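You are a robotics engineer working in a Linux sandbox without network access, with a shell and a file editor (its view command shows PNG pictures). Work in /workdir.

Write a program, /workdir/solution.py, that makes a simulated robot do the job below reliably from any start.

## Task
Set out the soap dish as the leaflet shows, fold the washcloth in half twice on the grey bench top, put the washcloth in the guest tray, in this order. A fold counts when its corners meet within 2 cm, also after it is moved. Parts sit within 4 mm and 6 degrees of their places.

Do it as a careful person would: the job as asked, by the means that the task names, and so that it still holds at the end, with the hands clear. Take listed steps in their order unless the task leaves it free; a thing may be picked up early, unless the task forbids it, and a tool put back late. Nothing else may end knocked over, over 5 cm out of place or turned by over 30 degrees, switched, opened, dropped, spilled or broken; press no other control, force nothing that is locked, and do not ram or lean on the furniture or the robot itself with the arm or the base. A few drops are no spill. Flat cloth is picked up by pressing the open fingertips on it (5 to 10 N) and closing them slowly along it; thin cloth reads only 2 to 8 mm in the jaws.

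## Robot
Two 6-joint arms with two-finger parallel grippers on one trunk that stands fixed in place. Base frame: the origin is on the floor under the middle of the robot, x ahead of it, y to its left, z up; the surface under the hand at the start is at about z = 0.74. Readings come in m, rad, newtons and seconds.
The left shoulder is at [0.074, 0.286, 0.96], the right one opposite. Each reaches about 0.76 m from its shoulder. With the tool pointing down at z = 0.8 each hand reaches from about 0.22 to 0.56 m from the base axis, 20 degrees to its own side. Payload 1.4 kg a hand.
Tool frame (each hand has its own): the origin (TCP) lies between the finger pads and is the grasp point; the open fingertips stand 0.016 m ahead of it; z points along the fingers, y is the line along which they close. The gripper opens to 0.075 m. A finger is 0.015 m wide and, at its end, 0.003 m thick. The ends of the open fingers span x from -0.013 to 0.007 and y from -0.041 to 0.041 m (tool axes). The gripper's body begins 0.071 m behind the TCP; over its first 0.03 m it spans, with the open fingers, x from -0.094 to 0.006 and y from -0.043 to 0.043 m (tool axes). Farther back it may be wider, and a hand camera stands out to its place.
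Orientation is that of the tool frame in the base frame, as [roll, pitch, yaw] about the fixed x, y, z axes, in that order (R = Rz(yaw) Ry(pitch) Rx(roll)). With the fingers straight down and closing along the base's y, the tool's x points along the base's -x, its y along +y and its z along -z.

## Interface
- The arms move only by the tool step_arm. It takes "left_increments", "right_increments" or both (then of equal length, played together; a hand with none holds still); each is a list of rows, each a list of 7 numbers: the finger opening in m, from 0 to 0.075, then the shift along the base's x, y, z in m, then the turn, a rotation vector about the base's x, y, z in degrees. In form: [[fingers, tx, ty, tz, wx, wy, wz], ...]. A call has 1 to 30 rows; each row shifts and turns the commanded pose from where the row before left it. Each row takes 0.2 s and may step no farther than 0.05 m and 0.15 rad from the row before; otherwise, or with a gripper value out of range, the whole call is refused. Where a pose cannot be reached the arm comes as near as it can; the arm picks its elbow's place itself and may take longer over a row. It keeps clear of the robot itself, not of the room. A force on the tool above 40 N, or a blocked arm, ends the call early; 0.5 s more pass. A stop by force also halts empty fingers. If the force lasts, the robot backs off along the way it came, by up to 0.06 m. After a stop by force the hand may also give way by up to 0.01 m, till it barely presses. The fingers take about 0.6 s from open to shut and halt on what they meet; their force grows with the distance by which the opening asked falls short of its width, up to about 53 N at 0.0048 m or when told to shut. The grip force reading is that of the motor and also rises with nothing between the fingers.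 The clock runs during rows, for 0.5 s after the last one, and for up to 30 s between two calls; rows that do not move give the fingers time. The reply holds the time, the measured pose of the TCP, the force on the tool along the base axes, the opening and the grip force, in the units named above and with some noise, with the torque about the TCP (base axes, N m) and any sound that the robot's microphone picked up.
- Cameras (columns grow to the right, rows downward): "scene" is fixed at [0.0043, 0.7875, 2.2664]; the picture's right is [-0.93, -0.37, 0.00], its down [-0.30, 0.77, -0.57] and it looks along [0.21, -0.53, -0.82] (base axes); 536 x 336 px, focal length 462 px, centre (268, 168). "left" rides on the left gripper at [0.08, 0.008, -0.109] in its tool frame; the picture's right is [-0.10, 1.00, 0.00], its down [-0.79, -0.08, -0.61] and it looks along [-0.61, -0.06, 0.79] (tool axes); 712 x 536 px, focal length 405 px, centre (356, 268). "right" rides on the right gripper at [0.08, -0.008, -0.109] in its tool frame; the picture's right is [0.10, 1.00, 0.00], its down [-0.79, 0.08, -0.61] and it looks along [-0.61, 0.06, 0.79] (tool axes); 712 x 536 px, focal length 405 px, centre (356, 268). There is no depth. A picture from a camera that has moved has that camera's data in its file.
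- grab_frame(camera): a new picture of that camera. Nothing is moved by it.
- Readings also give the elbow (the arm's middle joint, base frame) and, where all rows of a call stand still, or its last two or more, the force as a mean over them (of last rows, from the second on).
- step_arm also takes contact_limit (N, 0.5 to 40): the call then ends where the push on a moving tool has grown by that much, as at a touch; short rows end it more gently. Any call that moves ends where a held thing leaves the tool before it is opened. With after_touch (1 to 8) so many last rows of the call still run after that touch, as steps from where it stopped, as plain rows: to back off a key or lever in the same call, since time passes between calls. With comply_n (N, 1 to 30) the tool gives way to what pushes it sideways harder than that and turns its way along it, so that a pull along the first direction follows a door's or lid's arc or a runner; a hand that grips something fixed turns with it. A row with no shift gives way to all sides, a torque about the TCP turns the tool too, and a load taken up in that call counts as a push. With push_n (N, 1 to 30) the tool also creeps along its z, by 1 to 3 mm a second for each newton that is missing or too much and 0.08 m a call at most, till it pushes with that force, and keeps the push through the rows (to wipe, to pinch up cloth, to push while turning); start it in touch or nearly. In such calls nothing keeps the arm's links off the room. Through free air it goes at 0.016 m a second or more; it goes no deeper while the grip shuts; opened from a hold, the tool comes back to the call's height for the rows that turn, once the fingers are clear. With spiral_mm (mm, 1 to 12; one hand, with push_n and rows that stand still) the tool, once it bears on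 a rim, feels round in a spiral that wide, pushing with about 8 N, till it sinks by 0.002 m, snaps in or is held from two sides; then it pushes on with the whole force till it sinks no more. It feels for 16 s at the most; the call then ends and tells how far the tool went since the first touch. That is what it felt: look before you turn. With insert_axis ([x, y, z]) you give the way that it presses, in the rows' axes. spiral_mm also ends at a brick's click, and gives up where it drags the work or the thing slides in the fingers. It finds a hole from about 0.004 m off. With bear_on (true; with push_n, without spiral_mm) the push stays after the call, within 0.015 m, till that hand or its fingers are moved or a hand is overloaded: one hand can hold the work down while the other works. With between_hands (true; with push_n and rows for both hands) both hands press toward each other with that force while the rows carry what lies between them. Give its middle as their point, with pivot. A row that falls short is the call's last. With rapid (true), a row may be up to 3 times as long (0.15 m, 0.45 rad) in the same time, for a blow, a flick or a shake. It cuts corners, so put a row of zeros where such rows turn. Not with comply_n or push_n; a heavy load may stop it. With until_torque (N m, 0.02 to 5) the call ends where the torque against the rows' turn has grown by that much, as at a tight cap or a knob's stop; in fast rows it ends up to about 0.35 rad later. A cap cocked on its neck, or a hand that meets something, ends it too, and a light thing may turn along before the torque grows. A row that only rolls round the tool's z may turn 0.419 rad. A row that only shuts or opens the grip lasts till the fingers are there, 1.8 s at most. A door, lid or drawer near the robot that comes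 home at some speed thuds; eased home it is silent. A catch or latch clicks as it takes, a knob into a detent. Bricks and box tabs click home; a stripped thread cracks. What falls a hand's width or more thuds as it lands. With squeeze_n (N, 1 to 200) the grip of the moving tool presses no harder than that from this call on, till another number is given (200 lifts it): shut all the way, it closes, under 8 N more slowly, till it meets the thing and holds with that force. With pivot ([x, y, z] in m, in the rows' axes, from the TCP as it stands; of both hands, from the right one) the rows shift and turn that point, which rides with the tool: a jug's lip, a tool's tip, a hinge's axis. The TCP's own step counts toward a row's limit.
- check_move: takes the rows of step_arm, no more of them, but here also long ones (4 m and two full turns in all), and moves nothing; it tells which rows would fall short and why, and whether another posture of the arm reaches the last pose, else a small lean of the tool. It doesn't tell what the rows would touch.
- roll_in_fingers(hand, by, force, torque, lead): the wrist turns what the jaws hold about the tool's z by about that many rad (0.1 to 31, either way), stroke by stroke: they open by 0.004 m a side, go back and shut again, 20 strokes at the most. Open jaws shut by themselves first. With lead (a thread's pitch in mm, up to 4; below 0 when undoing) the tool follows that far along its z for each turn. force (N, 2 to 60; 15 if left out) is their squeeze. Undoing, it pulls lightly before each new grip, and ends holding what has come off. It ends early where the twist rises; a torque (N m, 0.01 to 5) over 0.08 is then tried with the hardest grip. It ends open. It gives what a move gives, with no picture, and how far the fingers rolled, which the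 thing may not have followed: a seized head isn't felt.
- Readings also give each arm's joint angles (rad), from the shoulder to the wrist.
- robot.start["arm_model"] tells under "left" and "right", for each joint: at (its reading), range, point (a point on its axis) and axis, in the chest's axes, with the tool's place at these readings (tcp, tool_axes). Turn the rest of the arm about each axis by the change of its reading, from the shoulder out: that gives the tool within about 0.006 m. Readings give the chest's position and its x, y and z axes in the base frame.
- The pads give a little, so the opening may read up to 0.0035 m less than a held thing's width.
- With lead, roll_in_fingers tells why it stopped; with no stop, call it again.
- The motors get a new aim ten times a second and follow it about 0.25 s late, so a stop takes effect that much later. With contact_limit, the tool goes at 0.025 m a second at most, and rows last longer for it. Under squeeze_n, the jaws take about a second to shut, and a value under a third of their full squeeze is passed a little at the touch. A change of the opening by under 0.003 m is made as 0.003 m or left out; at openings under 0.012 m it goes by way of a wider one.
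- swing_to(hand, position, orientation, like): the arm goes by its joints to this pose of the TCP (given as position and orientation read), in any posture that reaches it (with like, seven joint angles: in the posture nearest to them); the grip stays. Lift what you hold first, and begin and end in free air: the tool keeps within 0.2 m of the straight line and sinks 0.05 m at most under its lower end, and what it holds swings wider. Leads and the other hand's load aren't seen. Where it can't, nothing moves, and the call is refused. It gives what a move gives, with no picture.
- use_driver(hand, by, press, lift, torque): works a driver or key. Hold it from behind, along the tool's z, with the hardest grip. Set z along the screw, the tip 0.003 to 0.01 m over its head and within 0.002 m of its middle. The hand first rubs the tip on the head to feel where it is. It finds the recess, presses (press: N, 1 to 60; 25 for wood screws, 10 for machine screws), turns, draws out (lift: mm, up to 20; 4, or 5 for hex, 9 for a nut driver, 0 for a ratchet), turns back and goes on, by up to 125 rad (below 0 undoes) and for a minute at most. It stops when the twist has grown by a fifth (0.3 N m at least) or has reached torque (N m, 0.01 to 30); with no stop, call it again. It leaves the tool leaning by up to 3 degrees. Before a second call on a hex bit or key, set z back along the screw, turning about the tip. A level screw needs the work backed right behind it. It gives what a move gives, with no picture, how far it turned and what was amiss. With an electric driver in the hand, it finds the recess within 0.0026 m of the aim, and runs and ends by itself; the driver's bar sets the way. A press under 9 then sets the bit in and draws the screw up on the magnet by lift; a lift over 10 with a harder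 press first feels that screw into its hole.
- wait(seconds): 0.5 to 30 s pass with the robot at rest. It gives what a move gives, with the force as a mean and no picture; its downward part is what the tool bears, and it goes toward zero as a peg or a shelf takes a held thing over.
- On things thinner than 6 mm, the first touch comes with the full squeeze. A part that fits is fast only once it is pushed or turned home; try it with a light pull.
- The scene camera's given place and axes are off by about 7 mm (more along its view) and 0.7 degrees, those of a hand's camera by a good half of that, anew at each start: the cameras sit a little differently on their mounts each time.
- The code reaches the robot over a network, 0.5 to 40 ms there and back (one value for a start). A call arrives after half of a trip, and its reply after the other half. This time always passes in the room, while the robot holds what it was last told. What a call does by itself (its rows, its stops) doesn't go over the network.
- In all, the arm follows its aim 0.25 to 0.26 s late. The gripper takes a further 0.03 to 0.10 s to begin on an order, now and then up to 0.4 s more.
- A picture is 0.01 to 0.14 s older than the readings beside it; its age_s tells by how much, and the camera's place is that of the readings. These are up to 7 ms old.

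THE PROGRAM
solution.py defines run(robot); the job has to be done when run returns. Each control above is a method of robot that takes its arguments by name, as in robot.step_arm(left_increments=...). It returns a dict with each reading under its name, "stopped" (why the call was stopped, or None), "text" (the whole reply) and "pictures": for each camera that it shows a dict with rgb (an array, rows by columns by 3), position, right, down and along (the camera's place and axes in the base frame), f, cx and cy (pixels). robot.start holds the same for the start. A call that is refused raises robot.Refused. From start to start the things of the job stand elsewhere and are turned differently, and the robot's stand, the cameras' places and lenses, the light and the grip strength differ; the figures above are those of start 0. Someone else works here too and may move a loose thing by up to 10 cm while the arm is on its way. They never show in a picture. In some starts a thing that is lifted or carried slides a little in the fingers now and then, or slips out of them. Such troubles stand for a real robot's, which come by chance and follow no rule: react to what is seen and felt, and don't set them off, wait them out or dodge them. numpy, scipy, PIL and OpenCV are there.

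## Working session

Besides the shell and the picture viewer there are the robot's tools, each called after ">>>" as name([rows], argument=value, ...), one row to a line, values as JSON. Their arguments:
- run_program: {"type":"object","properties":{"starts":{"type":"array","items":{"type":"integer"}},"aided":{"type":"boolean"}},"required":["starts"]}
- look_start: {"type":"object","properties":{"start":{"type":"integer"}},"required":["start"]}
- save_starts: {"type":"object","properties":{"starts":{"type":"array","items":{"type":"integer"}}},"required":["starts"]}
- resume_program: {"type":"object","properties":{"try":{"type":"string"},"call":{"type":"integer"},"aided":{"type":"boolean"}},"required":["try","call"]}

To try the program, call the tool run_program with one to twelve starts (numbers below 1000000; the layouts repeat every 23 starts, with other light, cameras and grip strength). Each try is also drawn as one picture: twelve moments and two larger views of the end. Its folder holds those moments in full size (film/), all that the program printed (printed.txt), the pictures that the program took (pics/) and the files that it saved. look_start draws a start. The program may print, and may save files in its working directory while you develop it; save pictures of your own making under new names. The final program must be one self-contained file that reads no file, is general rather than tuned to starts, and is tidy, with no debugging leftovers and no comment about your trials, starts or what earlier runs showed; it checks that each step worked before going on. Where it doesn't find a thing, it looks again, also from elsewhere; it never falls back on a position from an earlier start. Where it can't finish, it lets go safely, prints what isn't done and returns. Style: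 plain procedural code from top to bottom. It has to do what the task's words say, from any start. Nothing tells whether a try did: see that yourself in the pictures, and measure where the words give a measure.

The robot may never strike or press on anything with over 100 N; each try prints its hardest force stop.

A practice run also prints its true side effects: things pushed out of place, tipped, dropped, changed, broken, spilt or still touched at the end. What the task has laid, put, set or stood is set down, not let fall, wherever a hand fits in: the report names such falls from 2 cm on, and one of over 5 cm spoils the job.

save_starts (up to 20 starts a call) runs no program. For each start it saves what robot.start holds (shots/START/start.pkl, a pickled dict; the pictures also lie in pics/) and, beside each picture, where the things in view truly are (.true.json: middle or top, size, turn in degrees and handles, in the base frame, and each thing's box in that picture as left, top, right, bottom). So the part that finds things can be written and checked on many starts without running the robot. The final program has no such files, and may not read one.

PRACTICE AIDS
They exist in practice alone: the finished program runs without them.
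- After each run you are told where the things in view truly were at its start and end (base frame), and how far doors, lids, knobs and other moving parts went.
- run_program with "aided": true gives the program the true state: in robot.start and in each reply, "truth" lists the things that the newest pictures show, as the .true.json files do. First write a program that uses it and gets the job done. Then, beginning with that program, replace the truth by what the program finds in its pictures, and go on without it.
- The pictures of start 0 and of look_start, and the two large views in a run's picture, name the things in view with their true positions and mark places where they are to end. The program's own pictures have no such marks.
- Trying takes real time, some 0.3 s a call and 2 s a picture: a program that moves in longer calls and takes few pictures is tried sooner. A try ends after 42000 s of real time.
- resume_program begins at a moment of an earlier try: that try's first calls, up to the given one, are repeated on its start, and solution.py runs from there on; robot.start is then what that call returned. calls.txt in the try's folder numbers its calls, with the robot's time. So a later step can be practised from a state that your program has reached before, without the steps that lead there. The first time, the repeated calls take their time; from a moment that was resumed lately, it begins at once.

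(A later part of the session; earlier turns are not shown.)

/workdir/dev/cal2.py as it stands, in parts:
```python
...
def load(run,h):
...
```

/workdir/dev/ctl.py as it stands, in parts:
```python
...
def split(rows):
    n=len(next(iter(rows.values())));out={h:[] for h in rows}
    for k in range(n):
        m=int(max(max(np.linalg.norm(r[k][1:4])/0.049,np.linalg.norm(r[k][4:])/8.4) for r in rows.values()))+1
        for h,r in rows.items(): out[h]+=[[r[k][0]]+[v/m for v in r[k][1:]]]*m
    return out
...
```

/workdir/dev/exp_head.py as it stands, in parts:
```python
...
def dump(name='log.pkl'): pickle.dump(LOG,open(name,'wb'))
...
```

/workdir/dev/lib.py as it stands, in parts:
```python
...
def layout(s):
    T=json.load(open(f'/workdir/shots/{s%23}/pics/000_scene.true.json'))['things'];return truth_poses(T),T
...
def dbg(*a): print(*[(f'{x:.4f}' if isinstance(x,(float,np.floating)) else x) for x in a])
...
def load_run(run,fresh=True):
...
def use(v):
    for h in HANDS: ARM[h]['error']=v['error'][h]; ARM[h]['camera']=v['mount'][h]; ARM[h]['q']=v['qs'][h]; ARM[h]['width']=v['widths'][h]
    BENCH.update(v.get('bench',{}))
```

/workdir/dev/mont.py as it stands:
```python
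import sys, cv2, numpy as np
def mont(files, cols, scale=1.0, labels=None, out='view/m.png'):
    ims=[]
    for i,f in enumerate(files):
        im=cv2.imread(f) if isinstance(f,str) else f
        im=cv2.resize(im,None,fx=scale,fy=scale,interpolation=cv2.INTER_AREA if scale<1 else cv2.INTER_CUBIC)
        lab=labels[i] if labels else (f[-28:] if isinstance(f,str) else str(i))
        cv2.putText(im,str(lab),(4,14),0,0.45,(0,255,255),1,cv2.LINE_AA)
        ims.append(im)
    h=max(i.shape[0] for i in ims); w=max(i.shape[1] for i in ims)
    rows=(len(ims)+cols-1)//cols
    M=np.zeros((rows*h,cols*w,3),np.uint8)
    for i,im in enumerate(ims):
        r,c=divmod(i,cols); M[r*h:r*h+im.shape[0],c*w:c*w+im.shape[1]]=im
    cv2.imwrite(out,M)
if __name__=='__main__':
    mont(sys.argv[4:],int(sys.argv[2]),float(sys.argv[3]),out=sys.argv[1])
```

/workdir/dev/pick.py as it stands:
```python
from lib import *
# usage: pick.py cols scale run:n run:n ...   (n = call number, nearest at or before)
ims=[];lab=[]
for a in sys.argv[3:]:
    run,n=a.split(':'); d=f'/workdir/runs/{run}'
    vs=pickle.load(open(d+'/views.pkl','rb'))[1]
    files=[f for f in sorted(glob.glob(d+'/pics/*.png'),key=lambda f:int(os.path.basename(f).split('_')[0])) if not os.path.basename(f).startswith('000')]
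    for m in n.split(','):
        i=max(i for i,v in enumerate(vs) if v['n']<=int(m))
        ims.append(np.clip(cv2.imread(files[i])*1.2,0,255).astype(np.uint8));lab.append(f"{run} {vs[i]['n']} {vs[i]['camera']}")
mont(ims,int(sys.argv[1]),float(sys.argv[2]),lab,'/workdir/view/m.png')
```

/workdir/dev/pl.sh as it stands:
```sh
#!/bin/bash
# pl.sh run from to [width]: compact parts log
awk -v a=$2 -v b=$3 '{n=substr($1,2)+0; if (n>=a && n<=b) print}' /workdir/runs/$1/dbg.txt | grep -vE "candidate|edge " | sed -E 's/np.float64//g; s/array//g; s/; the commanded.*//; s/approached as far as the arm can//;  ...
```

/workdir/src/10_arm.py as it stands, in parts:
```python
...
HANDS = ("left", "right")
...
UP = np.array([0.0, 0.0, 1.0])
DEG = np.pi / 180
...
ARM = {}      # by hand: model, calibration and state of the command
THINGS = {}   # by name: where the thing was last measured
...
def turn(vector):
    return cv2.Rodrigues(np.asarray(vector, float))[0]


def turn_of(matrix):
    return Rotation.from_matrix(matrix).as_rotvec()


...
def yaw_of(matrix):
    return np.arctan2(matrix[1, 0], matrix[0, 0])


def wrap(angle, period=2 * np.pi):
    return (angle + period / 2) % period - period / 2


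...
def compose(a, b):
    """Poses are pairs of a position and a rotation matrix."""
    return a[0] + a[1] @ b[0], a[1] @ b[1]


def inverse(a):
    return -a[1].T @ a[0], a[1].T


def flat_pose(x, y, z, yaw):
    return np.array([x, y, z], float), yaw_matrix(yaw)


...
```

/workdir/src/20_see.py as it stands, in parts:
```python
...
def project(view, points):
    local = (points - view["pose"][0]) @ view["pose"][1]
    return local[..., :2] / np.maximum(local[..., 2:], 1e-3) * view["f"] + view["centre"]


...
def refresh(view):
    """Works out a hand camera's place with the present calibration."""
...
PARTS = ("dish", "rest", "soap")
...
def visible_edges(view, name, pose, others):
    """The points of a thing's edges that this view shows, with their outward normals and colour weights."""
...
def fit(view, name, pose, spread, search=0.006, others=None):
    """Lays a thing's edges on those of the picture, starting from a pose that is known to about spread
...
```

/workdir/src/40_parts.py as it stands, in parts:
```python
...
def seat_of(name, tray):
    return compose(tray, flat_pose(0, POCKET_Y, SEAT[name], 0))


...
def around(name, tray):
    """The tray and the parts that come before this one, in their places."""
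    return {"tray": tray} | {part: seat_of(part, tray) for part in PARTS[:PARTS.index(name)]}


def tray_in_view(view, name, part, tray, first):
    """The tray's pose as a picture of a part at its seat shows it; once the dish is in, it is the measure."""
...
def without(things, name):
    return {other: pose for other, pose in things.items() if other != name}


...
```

View /workdir/view/m.png

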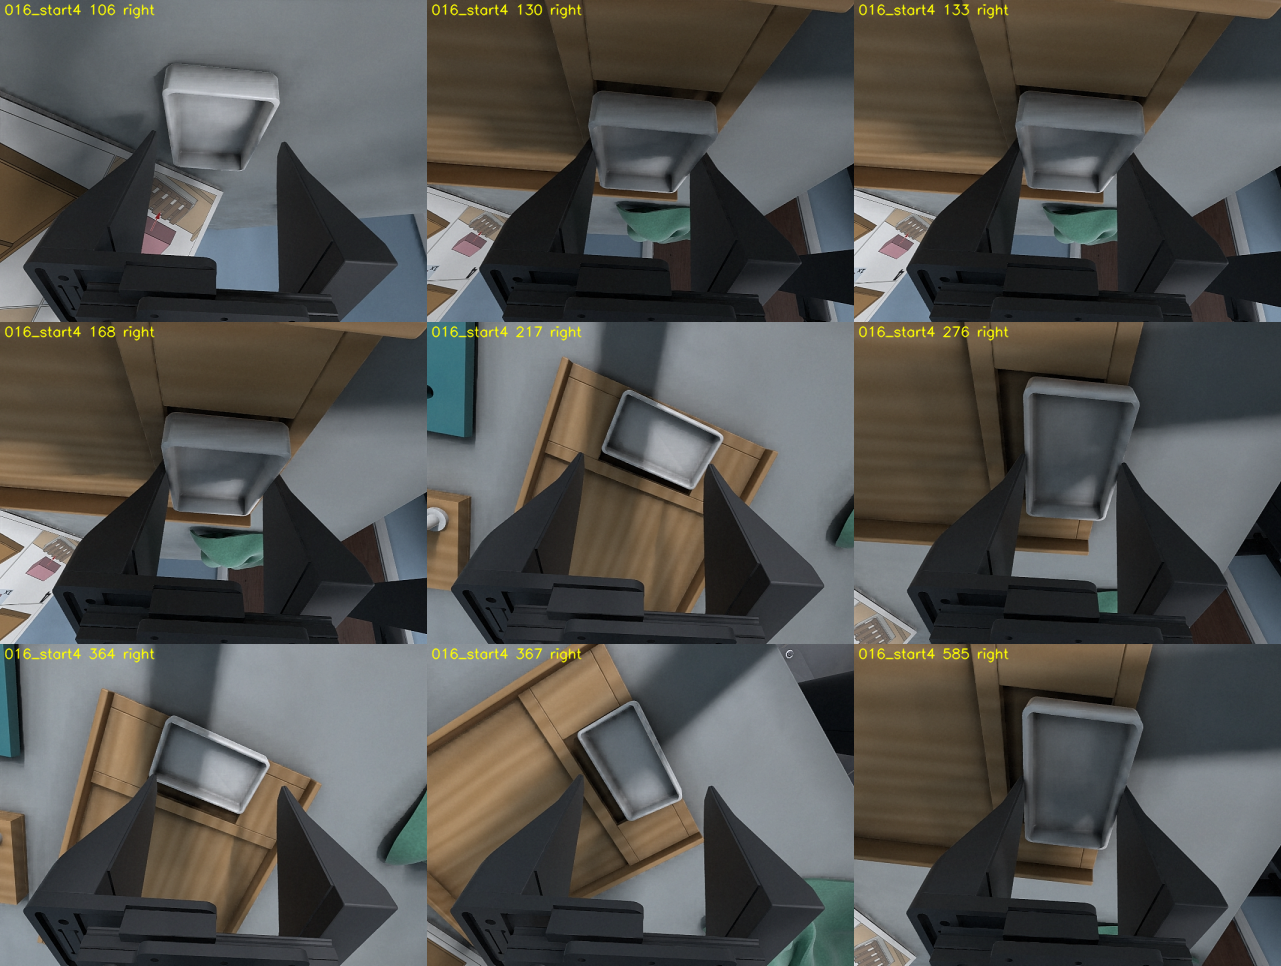

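```bash
cd /workdir && dev/pl.sh 016_start4 84 112 170; sed -n '/^9[5-9] \|^10[0-9] \|^11[0-3] /p' runs/016_start4/force.txt; echo ---- 6; dev/pl.sh 016_start6 160 230 170 | head -40
```

```text
[84] measure soap right [0.8 0.8 0.1] (50, '(0.2 0.2 0.7 | 73.9)')
[85] CHECKPOINT survey call 85 cpu 21.3968
[85] plan dish [(1.4, 'right', 20, None)]
[88] measure dish right [0. 0.1] (93, '(0.5 -0.0 0.7 | -45.3)')
[92] measure dish right [0.0 0.9 0.2] (107, '(0.6 -0.0 0.7 | 45.0)')
[92] new mark dish 566.1 [0.6 -0.0 0.7] [0.5 -0.0 0.8]
[95] measure dish right [0.8 0.8 0.2] (86, '(0.6 -0.0 0.7 | 44.9)')
[95] plan dish [(4.0, 'right', 30, None)]
[98] measure dish right [0.8 0.7] (86, '(0.6 -0.0 0.7 | 45.1)')
[98] take dish (0.6 -0.0 0.7 | 45.1) hand (0.6 -0.0 0.7 | -135.6)
[106] measure dish right [0.7 0.4] (86, '(0.6 -0.0 0.7 | 45.2)')
[106] take dish (0.6 -0.0 0.7 | 45.2) hand (0.6 -0.0 0.7 | -135.3)
[111] grip at [-4.7 -2.3 -7.9] 0.0096
[112] width 0.0576
96 199.6 ('r', [-6.0, -3.0, 0.0], [0.43, 1.26, 0.55, 0.76, 1.4, -0.29], 0.0749)
97 200.4 ('r', [-6.0, -4.0, 1.0], [0.43, 1.26, 0.55, 0.76, 1.4, -0.29], 0.0749)
99 201.9 ('r', [1.0, 0.0, 0.0], [0.43, 1.32, 0.52, 0.75, 1.4, -0.29], 0.0749)
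100 202.9 ('r', [3.0, 1.0, -0.0], [0.43, 1.32, 0.52, 0.75, 1.4, -0.29], 0.0749)
101 203.8 ('r', [6.0, 3.0, 0.0], [0.43, 1.33, 0.53, 0.76, 1.4, -0.29], 0.0749)
102 204.7 ('r', [5.0, 3.0, -1.0], [0.43, 1.33, 0.54, 0.76, 1.4, -0.29], 0.0749)
103 205.7 ('r', [-3.0, -1.0, -0.0], [0.43, 1.32, 0.54, 0.75, 1.4, -0.29], 0.0749)
104 206.4 ('r', [-3.0, -2.0, -0.0], [0.43, 1.32, 0.54, 0.75, 1.4, -0.29], 0.0749)
105 207.2 ('r', [-3.0, -2.0, -0.0], [0.43, 1.32, 0.54, 0.75, 1.4, -0.29], 0.0749)
107 208.5 ('r', [-1.0, -1.0, 1.0], [0.43, 1.34, 0.55, 0.71, 1.4, -0.29], 0.0749)
108 209.4 ('r', [-3.0, -2.0, 0.0], [0.43, 1.35, 0.54, 0.7, 1.4, -0.3], 0.0749)
109 210.4 ('r', [7.0, 2.0, -1.0], [0.43, 1.36, 0.54, 0.69, 1.4, -0.3], 0.0749)
110 211.3 ('r', [-2.0, -2.0, 0.0], [0.43, 1.34, 0.53, 0.69, 1.4, -0.29], 0.0749)
111 212.2 ('r', [5.0, 2.0, 3.0], [0.43, 1.34, 0.58, 0.67, 1.4, -0.29], 0.0749)
112 215.4 ('r', [1.0, -0.0, 2.0], [0.43, 1.33, 0.6, 0.66, 1.4, -0.29], 0.0576)
113 216.9 ('r', [-1.0, -2.0, -1.0], [0.43, 1.3, 0.52, 0.76, 1.4, -0.29], 0.0576)
---- 6
[160] tray in view (0.73, 221, ([-1.5105, 2.8293, 0.0 ]), ([0.2797, 0.0547, -0.2]))
[160] seated dish 0.9 74 [0.0 0.0 2.5] [0.1 -0.5 0.0 ]
[161] CHECKPOINT dish call 161 cpu 24.6666
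[161] plan rest [(inf, 'right', -20, None), (inf, 'left', -20, '(0.3 -0.2 0.7 | 0.0)'), (inf, 'right', -20, '(0.3 -0.2 0.7 | 0.0)')]
[165] measure rest left [0.6 0.6] (147, '(0.5 0.0 0.7 | 70.7)')
[174] draw rest left 24.0 0.0 (0.5 0.1 0.7 | 159.5) [0.5 0.0 0.7]
[175] drawn (0.5 0.1 0.7 | 159.2)
[180] measure rest left [0.0 0.2 0.1] (116, '(0.5 0.1 0.7 | 54.7)')
[206] measure rest right [0.1 0.1 0.0] (150, '(0.5 -0.1 0.7 | 94.2)')
[211] measure rest left [0.1 0.1 0.1] (99, '(0.5 0.3 0.7 | 75.6)')
[215] measure rest right [0.1 0.1 0.1 ] (142, '(0.6 -0.2 0.7 | 93.9)')
[218] measure rest right [0.1 0.0 0.1] (153, '(0.4 -0.3 0.7 | 94.2)')
```

```bash
cd /workdir && grep -h "grip at" runs/016_*/dbg.txt | awk '{print $NF}' | sort -n | awk '{a[NR]=$1} END{print NR, a[int(NR*0.25)], a[int(NR*0.5)], a[int(NR*0.75)], a[int(NR*0.9)], a[NR]}'; for s in 0 1 2 4 6 8 13 14 15 17 20 22; do echo "== $s: $(grep -E 'plan |draw ' runs/016_start$s/dbg.txt | sed -E 's/np.float64//g' | awk '{print $1 $2 $3}' | tr '\n' ' ' | cut -c1-330)"; done; python3 - <<'EOF'
import sys; sys.path.insert(0,'dev')
from lib import *
for s in range(23):
    P,T=layout(s)
    seat=seat_of('dish',P['tray'])
    f=lambda p:f"({p[0][0]:.2f},{p[0][1]:.2f},{wrap(yaw_of(p[1]),np.pi)/DEG:.0f}) r{min(np.hypot(p[0][0]-0.06,p[0][1]-y) for y in (-.3,.3)):.2f}"
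    print(s,'seat',f(seat),'rel',round(wrap(yaw_of(seat[1])-np.arctan2(seat[0][1]+.3,seat[0][0]-.06),np.pi)/DEG),*[n+' '+f(P[n]) for n in PARTS if n in P])
EOF
```

```text
78 0.0010 0.0013 0.0026 0.0046 0.0116
== 0: [84]plandish [110]plandish [178]planrest [275]plansoap [288]drawsoap [298]plansoap [316]plansoap 
== 1: [86]plandish [110]plandish [159]planrest [173]drawrest [183]planrest [204]planrest [252]plansoap [262]plansoap 
== 2: [84]plandish [211]planrest [223]drawrest [232]planrest [365]planrest [391]planrest [417]planrest [442]planrest [463]planrest [481]planrest [500]planrest [522]plansoap [550]plansoap [632]plansoap [656]plansoap [704]plansoap [728]plansoap [787]plansoap [911]plansoap 
== 4: [85]plandish [95]plandish [223]plandish [246]plandish [370]plandish [500]plandish [628]plandish [768]plandish [885]plandish [906]planrest [915]drawrest [1035]plansoap 
== 6: [85]plandish [110]plandish [161]planrest [174]drawrest [292]plansoap 
== 8: [86]plandish [104]plandish [148]planrest [175]planrest [291]plansoap [400]plansoap 
== 13: [86]plandish [167]planrest [190]planrest [330]planrest [376]plansoap [493]plansoap [573]plansoap [624]plansoap 
== 14: [84]plandish [102]plandish [150]planrest [170]planrest [215]plansoap [237]plansoap 
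== 15: [85]plandish [140]planrest [153]drawrest [162]planrest [182]planrest [231]plansoap [254]plansoap [378]plansoap 
== 17: [88]plandish [107]plandish [191]planrest [203]drawrest [212]planrest [221]drawrest [233]planrest [380]plansoap [404]plansoap 
== 20: [86]plandish [203]planrest [281]plansoap [314]plansoap 
== 22: [121]plandish [146]plandish [269]planrest [296]planrest [451]plansoap [472]plansoap [524]plansoap 
0 seat (0.57,-0.24,-57) r0.51 rel -63 dish (0.41,0.22,29) r0.36 rest (0.56,-0.08,-10) r0.55 soap (0.64,0.03,18) r0.64
1 seat (0.40,-0.36,-90) r0.35 rel -80 dish (0.48,0.17,14) r0.44 rest (0.63,0.05,21) r0.63 soap (0.61,-0.18,56) r0.56
2 seat (0.61,-0.32,64) r0.55 rel 66 dish (0.33,0.19,78) r0.29 rest (0.61,-0.01,-32) r0.62 soap (0.55,0.12,-90) r0.52
3 seat (0.48,-0.41,16) r0.44 rel 31 dish (0.34,0.23,-88) r0.29 rest (0.63,0.09,18) r0.61 soap (0.45,0.21,-82) r0.39
4 seat (0.40,-0.27,78) r0.34 rel 73 dish (0.57,-0.04,47) r0.57 rest (0.66,0.23,86) r0.61 soap (0.31,0.28,74) r0.25
5 seat (0.39,-0.15,78) r0.36 rel 53 dish (0.31,0.32,-60) r0.25 rest (0.62,0.17,-43) r0.58 soap (0.47,0.34,-29) r0.41
6 seat (0.51,-0.37,5) r0.46 rel 13 dish (0.36,0.25,83) r0.31 rest (0.59,0.10,71) r0.56 soap (0.49,0.26,-36) r0.43
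7 seat (0.30,-0.21,85) r0.25 rel 65 dish (0.28,0.26,-51) r0.23 rest (0.53,0.22,-32) r0.47 soap (0.55,-0.02,-76) r0.56
8 seat (0.30,-0.29,-89) r0.24 rel 89 dish (0.26,0.22,83) r0.21 rest (0.56,0.15,-33) r0.52 soap (0.39,0.21,51) r0.34
9 seat (0.52,-0.10,-30) r0.50 rel -54 dish (0.35,0.29,-70) r0.29 rest (0.60,0.24,80) r0.54 soap (0.46,0.31,73) r0.40
10 seat (0.42,-0.29,75) r0.36 rel 74 dish (0.39,0.22,52) r0.34 rest (0.60,0.12,-41) r0.57 soap (0.61,-0.03,33) r0.62
11 seat (0.54,-0.24,-3) r0.48 rel -10 dish (0.34,0.15,78) r0.32 rest (0.61,-0.06,44) r0.60 soap (0.66,0.12,-6) r0.62
12 seat (0.49,-0.13,-13) r0.46 rel -35 dish (0.27,0.28,-39) r0.21 rest (0.53,0.02,-52) r0.54 soap (0.42,0.24,-60) r0.36
13 seat (0.52,-0.41,51) r0.48 rel 65 dish (0.56,-0.04,-89) r0.57 rest (0.46,0.15,-73) r0.42 soap (0.32,0.19,67) r0.28
14 seat (0.41,-0.30,-73) r0.35 rel -72 dish (0.59,0.12,-88) r0.56 rest (0.47,0.20,-20) r0.42 soap (0.61,-0.03,3) r0.61
15 seat (0.41,-0.36,-74) r0.36 rel -64 dish (0.38,0.15,15) r0.35 rest (0.69,0.08,3) r0.67 soap (0.51,0.14,77) r0.48
16 seat (0.40,-0.31,-4) r0.34 rel -3 dish (0.30,0.26,16) r0.24 rest (0.53,0.22,83) r0.47 soap (0.48,0.05,4) r0.49
17 seat (0.59,-0.37,89) r0.54 rel -83 dish (0.44,0.17,-65) r0.40 rest (0.62,-0.04,-60) r0.62 soap (0.54,0.14,60) r0.51
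18 seat (0.49,-0.38,-32) r0.43 rel -21 dish (0.54,0.21,-88) r0.48 rest (0.60,0.08,80) r0.58 soap (0.66,-0.05,-34) r0.65
19 seat (0.54,-0.25,-77) r0.49 rel -83 dish (0.42,0.28,25) r0.36 rest (0.57,0.13,-28) r0.54 soap (0.59,-0.04,-39) r0.59
20 seat (0.36,-0.27,-83) r0.30 rel -88 dish (0.53,0.09,16) r0.52 rest (0.55,-0.03,-6) r0.56 soap (0.34,0.22,-24) r0.29
21 seat (0.51,-0.13,-13) r0.48 rel -33 dish (0.39,0.26,19) r0.34 rest (0.64,0.20,-3) r0.59 soap (0.60,0.10,-39) r0.58
22 seat (0.43,-0.20,-86) r0.38 rel 79 dish (0.63,0.34,82) r0.57 rest (0.56,0.10,-57) r0.54 soap (0.32,0.31,78) r0.26
```

```bash
cd /workdir/dev; python3 pick.py 3 0.6 016_start6:165,180 016_start4:98,106 016_start2:214,273 016_start22:346,349 016_start15:301; sed -n '/^16[6-9] \|^17[0-9] /p' ../runs/016_start6/force.txt; grep SOUND ../runs/016_start*/dbg.txt | cut -c1-160; cd ..; dev/pl.sh 016_start22 296 350 150 | grep -E "off|grip|view|STOP" | head -24
```

```text
166 282.3 ('l', [-1.0, 1.0, 1.0], [0.37, 1.17, 0.65, 0.93, 1.57, -0.02], 0.0161)
167 284.2 ('l', [-2.0, 0.0, 2.0], [0.37, 1.17, 0.79, 0.8, 1.57, -0.03], 0.0161)
168 285.1 ('l', [0.0, 0.0, 0.0], [0.37, 1.17, 0.79, 0.8, 1.57, -0.03], 0.0161)
169 286.0 ('l', [5.0, -1.0, -1.0], [0.37, 1.16, 0.8, 0.79, 1.57, -0.03], 0.0161)
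170 287.0 ('l', [4.0, -2.0, -1.0], [0.36, 1.16, 0.8, 0.79, 1.57, -0.03], 0.0161)
171 287.9 ('l', [4.0, -1.0, -1.0], [0.36, 1.16, 0.8, 0.79, 1.57, -0.03], 0.0161)
172 289.3 ('l', [0.0, 0.0, 1.0], [0.37, 1.17, 0.82, 0.77, 1.57, -0.03], 0.0161)
173 290.1 ('l', [2.0, -1.0, 4.0], [0.37, 1.18, 0.85, 0.76, 1.57, -0.03], 0.0158)
174 290.9 ('l', [-1.0, 1.0, 6.0], [0.37, 1.18, 0.85, 0.77, 1.57, -0.03], 0.0158)
175 294.7 ('l', [5.0, -2.0, 4.0], [0.37, 0.85, 1.53, 0.35, 1.57, -0.03], 0.0149)
176 296.9 ('l', [0.0, -1.0, -2.0], [0.36, 0.74, 1.49, 0.53, 1.57, -0.03], 0.0149)
177 302.8 ('l', [2.0, -1.0, -3.0], [0.36, 0.74, 1.48, 0.54, 1.57, -0.03], 0.0149)
178 307.0 ('l', [-3.0, 0.0, -0.0], [0.36, 1.18, 0.58, 1.4, 1.57, -0.31], 0.0149)
179 307.8 ('l', [-3.0, 1.0, -0.0], [0.36, 1.18, 0.58, 1.4, 1.57, -0.31], 0.0149)
../runs/016_start6/dbg.txt:[419] SOUND heard: thud, thud
[313] grip at [-7.0 -5.4 0.7] 0.0090
[320] tray in view (0.82, 92, ([-1.6515, 4.9821, -0.8]), ([0.1934, -0.4499, -0.0]))
[320] dish in view (0.85, 26, ([-0.7314, 0.5691, 1.8]), ([0.0106, 0.1979, -0.0]))
[320] off rest [-4.4 5.4 42.3] [1.3 -0.1 -0.0]
[327] dish in view (0.64, 33, ([0.0627, -0.5629, -0.1]), ([0.0057, -0.0007, 0.1]))
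[327] off rest [-3.8 4.8 25.9] [0.5 0.1 -0.2]
[334] dish in view (0.58, 24, ([0.5434, 0.4753, -0.4]), ([-0.0074, -0.0202, 0.0]))
[334] off rest [-1.9 1.4 16.3] [0.0 -0.0 -0.2]
[337] dish in view (0.29, 35, ([0.8208, -0.0558, -0.0 ]), ([-0.0042, 0.0017, 0.0]))
[337] off rest [-0.7 0.0 16.3] [0.0 -0.3 0.7]
[340] dish in view (0.49, 35, ([1.9989, 0.1771, 0.4]), ([-0.0173, 0.0546, 0.0]))
[340] off rest [0.7 -1.8 16.3 ] [-0.3 -0.5 0.3 ]
[343] dish in view (0.56, 36, ([1.7329, 0.7324, 0.4]), ([-0.0086, 0.0487, 0.0]))
[343] off rest [0.9 -0.9 16.1 ] [-0.2 -0.7 0.2]
[346] dish in view (0.87, 23, ([0.4881, 0.3979, 0.5]), ([-0.0114, 0.0538, 0.0]))
[346] off rest [-1.1 -0.2 15.6] [0.2 -0.5 0.1]
[349] dish in view (0.78, 27, ([0.2816, 0.2628, -0.6]), ([-0.0028, 0.0018, 0.0]))
[349] off rest [-3.4 3.5 11.0] [0.6 0.7 -0.2]
```

View /workdir/view/m.png

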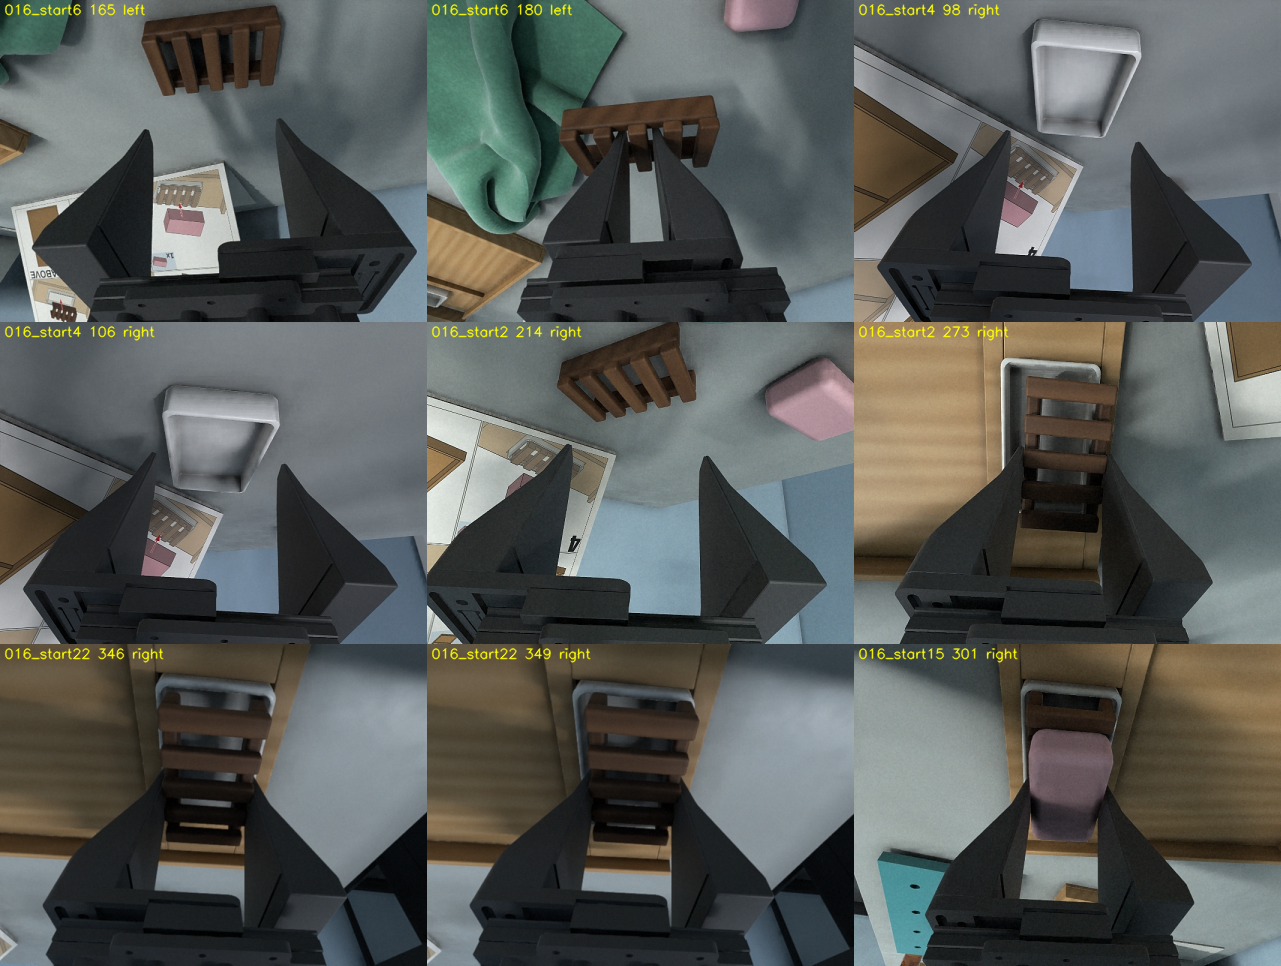

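```bash
cd /workdir/dev && cat > t15.py <<'EOF'
from lib import *
cases=[(0,274),(1,251),(8,290),(13,375),(14,214),(15,230),(17,379),(20,280),(22,450)]
ims=[];lab=[]
import lib
out=[]
for s,n in cases:
    vs=load_run(f'016_start{s}'); v=[v for v in vs if v['n']==n][0]; use(v); refresh(v)
    THINGS.update(v['things'])
    goal=seat_of('rest',THINGS['tray']); tray=tray_in_view(v,'rest',goal,THINGS['tray'],True); goal=seat_of('rest',tray)
    f=fit(v,'rest',goal,np.r_[0.004,0.004,0.0005,0.5*DEG,0.5*DEG,4*DEG],0.007,around('rest',tray))
    T=v['true']; o=compose(inverse(seat_of('rest',T['tray'])),T['rest']); od=compose(inverse(seat_of('dish',T['tray'])),T['dish'])
    e=compose(inverse(goal),f['pose'])
    print(s,'true rest',(o[0]*1000).round(1),v['truth']['slatted soap rest']['tilt'],'dish',(od[0]*1000).round(1),'est',(e[0]*1000).round(1),f['share'])
    z=3; im=cv2.resize(np.clip(v['rgb'][...,::-1]*1.4,0,255).astype(np.uint8),None,fx=z,fy=z,interpolation=cv2.INTER_CUBIC)
    P,_,_=visible_edges(v,'rest',f['pose'],around('rest',tray))
    for u in (project(v,P)+0.5)*z-0.5: cv2.circle(im,(int(round(u[0])),int(round(u[1]))),1,(0,255,0),-1)
    c=((project(v,goal[0]+0.015*UP))*z).astype(int); x0=np.clip(c[0]-330,0,712*z-660); y0=np.clip(c[1]-260,0,536*z-520)
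    ims.append(im[y0:y0+520,x0:x0+660]); lab.append(f'{s} {n}')
mont(ims,3,0.7,lab,'/workdir/view/m.png')
EOF
python3 t15.py | grep true
```

```text
0 true rest [-1.5 -1.3  0. ] 0 dish [-0.1 -1.   0. ] est [-2.9 -2.1 -0.1] 0.34444444444444444
1 true rest [1. 1. 0.] 0 dish [0. 1. 0.] est [ 1.4  0.3 -0.1] 0.40625
8 true rest [-3.2  2.1  0. ] 0 dish [-1.2  1.   0. ] est [-1.9  0.7 -0.1] 0.2896551724137931
13 true rest [ 2.9 30.4  8. ] 0 dish [ 0.2 32.   8. ] est [-2.4  5.   0.1] 0.16964285714285715
14 true rest [0.6 1.2 0. ] 0 dish [ 0.  -0.7  0. ] est [ 0.8  1.2 -0.3] 0.28688524590163933
15 true rest [1.7 0.4 0. ] 10 dish [-0.5 -0.   0. ] est [ 1.7 -0.5  0.1] 0.4036144578313253
17 true rest [ 1.3 -3.   0. ] 0 dish [ 0.3 -1.   0. ] est [ 0.8 -3.  -0.3] 0.5
20 true rest [-2.8  0.1  0. ] 0 dish [-0.8 -0.2  0. ] est [-1.7  0.2 -0.3] 0.45390070921985815
22 true rest [-3.2 12.5  0. ] 6 dish [-0.1 -0.8  0. ] est [-2.5  4.   0.1] 0.36065573770491804
```

View /workdir/view/m.png

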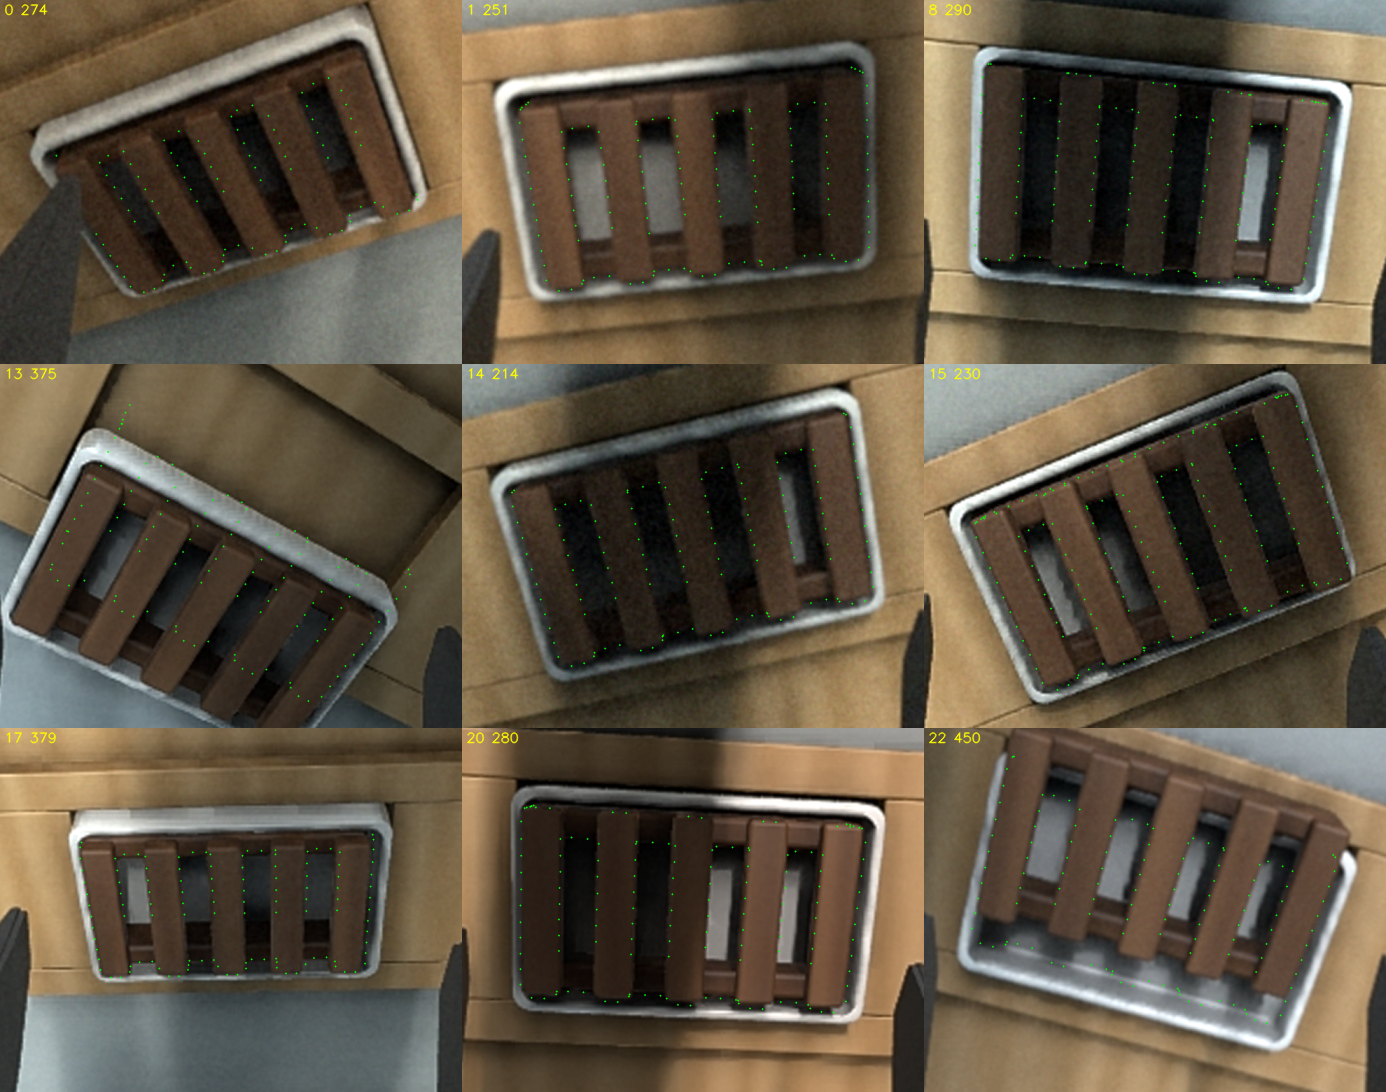

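```bash
cd /workdir && for d in runs/011_* runs/016_*; do awk -v d=$d '/CHECKPOINT parts/{exit} /STOP/{print d, substr($0,1,130)}' $d/dbg.txt; done | grep -v "STOP None" | sed 's/runs\///' | head -30; grep -c "STOP None" runs/016_*/dbg.txt | tr '\n' ' '; grep -h "new mark" runs/016_*/dbg.txt | cut -c1-110 | head -20
```

```text
011_start14 [137] STOP stopped in row 6 (right hand): the held thing left the tool; the commanded pose is now the measured one time_s: 241.9 l
011_start14 [274] STOP stopped in row 6 (right hand): the held thing left the tool; the commanded pose is now the measured one time_s: 422.6 l
011_start22 [122] STOP stopped in row 6 (left hand): the force on the tool passed its limit at 40 N (the readings are from after the stop); th
011_start22 [128] STOP stopped in row 2 (left hand): the force on the tool passed its limit at 40 N (the readings are from after the stop); th
011_start22 [130] STOP stopped in row 2 (left hand): the force on the tool passed its limit at 40 N (the readings are from after the stop); th
011_start22 [134] STOP stopped in row 4 (left hand): the force on the tool passed its limit at 40 N (the readings are from after the stop); th
011_start22 [137] STOP stopped in row 1 (left hand): the force on the tool passed its limit at 40 N (the readings are from after the stop); th
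011_start22 [173] STOP stopped in row 3 (left hand): the force on the tool passed its limit at 41 N (the readings are from after the stop); th
011_start22 [175] STOP stopped in row 2 (left hand): the force on the tool passed its limit at 40 N (the readings are from after the stop); th
011_start22 [177] STOP stopped in row 2 (left hand): the force on the tool passed its limit at 40 N (the readings are from after the stop); th
011_start22 [183] STOP stopped in row 3 (left hand): the force on the tool passed its limit at 40 N (the readings are from after the stop); th
011_start22 [185] STOP stopped in row 2 (left hand): the force on the tool passed its limit at 40 N (the readings are from after the stop); th
011_start22 [187] STOP stopped in row 1 (left hand): the force on the tool passed its limit at 40 N (the readings are from after the stop); th
011_start8 [122] STOP stopped in row 2 (right hand): the force on the tool passed its limit at 40 N (the readings are from after the stop); t
016_start0 [252] STOP stopped in row 5 (right hand): it sank and bears again, or is held from two sides; the commanded pose is now the measur
016_start1 [151] STOP stopped in row 5 (right hand): it sank and bears again, or is held from two sides; the commanded pose is now the measur
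016_start14 [225] STOP stopped in row 5 (right hand): the held thing left the tool; the commanded pose is now the measured one ["right joints 
016_start17 [287] STOP stopped in row 5 (right hand): it sank and bears again, or is held from two sides; the commanded pose is now the measur
016_start2 [277] STOP stopped in row 5 (right hand): it sank and bears again, or is held from two sides; the commanded pose is now the measur
016_start20 [273] STOP stopped in row 5 (right hand): it sank and bears again, or is held from two sides; the commanded pose is now the measur
016_start4 [1055] STOP stopped in row 6 (right hand): the held thing left the tool; the commanded pose is now the measured one ["right joints
016_start8 [222] STOP stopped in row 5 (right hand): it sank and bears again, or is held from two sides; the commanded pose is now the measur
runs/016_start0/dbg.txt:0 runs/016_start1/dbg.txt:2 runs/016_start13/dbg.txt:2 runs/016_start14/dbg.txt:0 runs/016_start15/dbg.txt:2 runs/016_start17/dbg.txt:11 runs/016_start2/dbg.txt:1 runs/016_start20/dbg.txt:14 runs/016_start22/dbg.txt:11 runs/016_start4/dbg.txt:1 runs/016_start6/dbg.txt:0 runs/016_start8/dbg.txt:28 [259] new mark soap 445.3601 [ 0.6657 -0.1891  0.9003] [ 0.6123 -0.1763  0.9806]
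[92] new mark dish 566.1636 [ 0.6134 -0.0329  0.7846] [ 0.5586 -0.0416  0.8132]
```

```bash
cd /workdir/dev && cat > t16.py <<'EOF'
from lib import *
import re,lib
lib.dbg=lambda *a:None
def tray_fit(v,tray,others):
    spread=np.r_[0.006,0.006,0.004,DEG,DEG,1.4*DEG]
    fits=[fit(v,'tray',compose(tray,flat_pose(x,y,0,0)),spread,0.007,others) for x,y in ((0,0),(0,.012),(0,-.012),(.008,0),(-.008,0))]
    return max([f for f in fits if f],key=lambda f:f['share'],default=None)
cases=[]
for d in sorted(glob.glob('/workdir/runs/01[16]_start*')):
    ns=sorted({int(m[1]) for m in re.finditer(r'\[(\d+)\] seated rest',open(d+'/dbg.txt').read())})
    if not ns: continue
    vs=load_run(d.split('/')[-1])
    for n in ns[:3]:
        v=[v for v in vs if v['n']==n][0]; use(v); refresh(v)
        if 'things' not in v: continue
        cases.append((d.split('/')[-1],n,v,{h:dict(ARM[h]) for h in HANDS}))
pickle.dump(cases,open('/tmp/restcases.pkl','wb'))
print(len(cases))
EOF
python3 t16.py; ls -la /tmp/restcases.pkl
```

```text
20
-rw-r--r-- 1 agent agent 126474850 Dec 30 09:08 /tmp/restcases.pkl
```

```bash
cd /workdir/dev && cat > t17.py <<'EOF'
from lib import *
import lib,time
lib.dbg=lambda *a:None
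def tray_fit(v,tray,others):
    spread=np.r_[0.006,0.006,0.004,DEG,DEG,1.4*DEG]
    fits=[fit(v,'tray',compose(tray,flat_pose(x,y,0,0)),spread,0.007,others) for x,y in ((0,0),(0,.012),(0,-.012),(.008,0),(-.008,0))]
    return max([f for f in fits if f],key=lambda f:f['share'],default=None)
for run,n,v,arm in pickle.load(open('/tmp/restcases.pkl','rb')):
    ARM.update(arm); THINGS.update(v['things']); T=v['true']
    o=compose(inverse(seat_of('rest',T['tray'])),T['rest']); od=compose(inverse(seat_of('dish',T['tray'])),T['dish'])
    tray=THINGS['tray']; others=around('rest',tray)|{'rest':seat_of('rest',tray)}
    f=tray_fit(v,tray,without(others,'tray')); tray=f['pose']
    others=around('rest',tray)|{'rest':seat_of('rest',tray)}
    fd=fit(v,'dish',seat_of('dish',tray),np.r_[0.004,0.004,0.003,DEG,DEG,2*DEG],0.005,without(others,'dish'))
    s=f"{run[4:]} {n} true {(o[0]*1000).round()} {v['truth']['slatted soap rest']['tilt']} d{(od[0]*1000).round()} | tray {f['share']:.2f} dish {fd['share']:.2f} {(compose(inverse(seat_of('dish',tray)),fd['pose'])[0]*1000).round()} |"
    goal=compose(fd['pose'],flat_pose(0,0,0.004,0)); oth={'tray':tray,'dish':fd['pose']}
    res=[]
    for sh,tl in (((0,0,0),(0,0)),((.004,0,.007),(0,-10)),((-.004,0,.007),(0,10)),((0,.004,.007),(18,0)),((0,-.004,.007),(-18,0))):
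        g=fit(v,'rest',compose(goal,(np.array(sh,float),turn(np.r_[tl,0]*DEG))),np.r_[0.003,0.003,0.002,2*DEG,2*DEG,3*DEG],0.005,oth)
        res.append(g)
    b=max(res,key=lambda g:g['share']); e=compose(inverse(goal),res[0]['pose'])
    print(s,np.round([g['share'] for g in res],2),(e[0]*1000).round(),(turn_of(e[1])/DEG).round())
EOF
python3 t17.py
```

```text
start0 227 true [ 2. -1.  0.] 0 d[ 1. -1.  0.] | tray 0.85 dish 0.95 [ 0. -1.  3.] | [0.4  0.23 0.31 0.33 0.24] [ 0. -1. -2.] [ 0.  1. -1.]
start1 240 true [ 0. -2.  0.] 0 d[-1.  0.  0.] | tray 0.79 dish 0.68 [-0. -1.  3.] | [0.47 0.33 0.35 0.27 0.31] [ 1. -1. -2.] [-0.  1.  0.]
start13 211 true [2. 1. 0.] 5 d[3. 1. 0.] | tray 0.73 dish 0.75 [1. 1. 3.] | [0.48 0.6  0.12 0.18 0.23] [ 0.  1. -1.] [-1. -2. -0.]
start14 257 true [-1.  2.  0.] 0 d[ 0. -1.  0.] | tray 0.81 dish 0.85 [ 0. -0.  4.] | [0.38 0.33 0.3  0.24 0.33] [-1.  1. -2.] [-0. -0. -0.]
start2 234 true [-8. 12.  4.] 8 d[ 1. -1.  0.] | tray 0.69 dish 0.81 [-0. -0.  0.] | [0.06 0.1  0.13 0.1  0.14] [ 3.  0. -0.] [-0.  0. -1.]
start20 170 true [-1.  2.  0.] 5 d[-1.  1.  0.] | tray 0.66 dish 0.71 [-1.  0.  5.] | [0.56 0.32 0.43 0.29 0.36] [ 1. -1. -2.] [ 0.  4. -0.]
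start22 348 true [-2.  1.  0.] 0 d[-1.  0.  0.] | tray 0.69 dish 0.83 [-1.  1.  2.] | [0.47 0.33 0.39 0.27 0.3 ] [-0.  0. -1.] [ 1.  1. -1.]
start6 235 true [3. 1. 0.] 10 d[1. 0. 0.] | tray 0.73 dish 0.87 [1. 1. 3.] | [0.27 0.6  0.2  0.19 0.2 ] [0. 0. 3.] [-0.  1.  0.]
start8 216 true [-1.  1.  1.] 8 d[-0.  2.  0.] | tray 0.67 dish 0.48 [-2.  0. -0.] | [0.35 0.33 0.31 0.42 0.38] [1. 0. 0.] [ 0. -0. -0.]
start0 274 true [-1. -1.  0.] 0 d[-0. -1.  0.] | tray 0.81 dish 0.95 [-0. -1.  2.] | [0.34 0.22 0.36 0.27 0.4 ] [-2. -1. -2.] [ 0. -0. -1.]
start1 251 true [1. 1. 0.] 0 d[0. 1. 0.] | tray 0.73 dish 0.91 [1. 1. 3.] | [0.51 0.3  0.43 0.25 0.36] [ 1. -1. -3.] [ 0.  0. -0.]
start13 324 true [ 23. -22.  62.] 11 d[ 24. -20.  60.] | tray 0.48 dish 0.20 [-3. -5. -1.] | [0.03 0.03 0.1  0.11 0.08] [ 1. -2. -1.] [0. 0. 0.]
start13 327 true [17. 10. 65.] 14 d[18. 12. 63.] | tray 0.64 dish 0.20 [-1.  2.  3.] | [0.05 0.14 0.07 0.06 0.09] [-4.  1.  1.] [ 0. -0. -0.]
start13 330 true [  7. -18.  66.] 14 d[  9. -18.  64.] | tray 0.46 dish 0.15 [5. 1. 2.] | [0.08 0.11 0.09 0.09 0.06] [ 4. -3.  1.] [ 0. -0.  0.]
start14 214 true [1. 1. 0.] 0 d[ 0. -1.  0.] | tray 0.76 dish 0.82 [ 0. -1.  3.] | [0.41 0.35 0.36 0.18 0.25] [ 1.  1. -2.] [ 0. -0. -0.]
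start15 230 true [2. 0. 0.] 10 d[-0. -0.  0.] | tray 0.79 dish 0.93 [1. 0. 3.] | [0.38 0.42 0.34 0.27 0.26] [ 1. -0.  1.] [-1.  1. -0.]
start17 379 true [ 1. -3.  0.] 0 d[ 0. -1.  0.] | tray 0.81 dish 0.92 [ 0. -1.  2.] | [0.57 0.24 0.48 0.38 0.2 ] [ 1. -2. -1.] [-1.  1.  1.]
start20 280 true [-3.  0.  0.] 0 d[-1. -0.  0.] | tray 0.81 dish 0.94 [-1. -1.  3.] | [0.5  0.33 0.43 0.26 0.23] [-1. -0. -2.] [ 1. -1. -0.]
start22 450 true [-3. 12.  0.] 6 d[-0. -1.  0.] | tray 0.69 dish 0.57 [-1. -0.  2.] | [0.32 0.19 0.18 0.1  0.16] [-2.  4. -1.] [-0.  0. -1.]
start8 290 true [-3.  2.  0.] 0 d[-1.  1.  0.] | tray 0.69 dish 0.89 [-1.  0.  2.] | [0.43 0.34 0.35 0.25 0.24] [-2.  0. -2.] [-1.  0. -1.]
```

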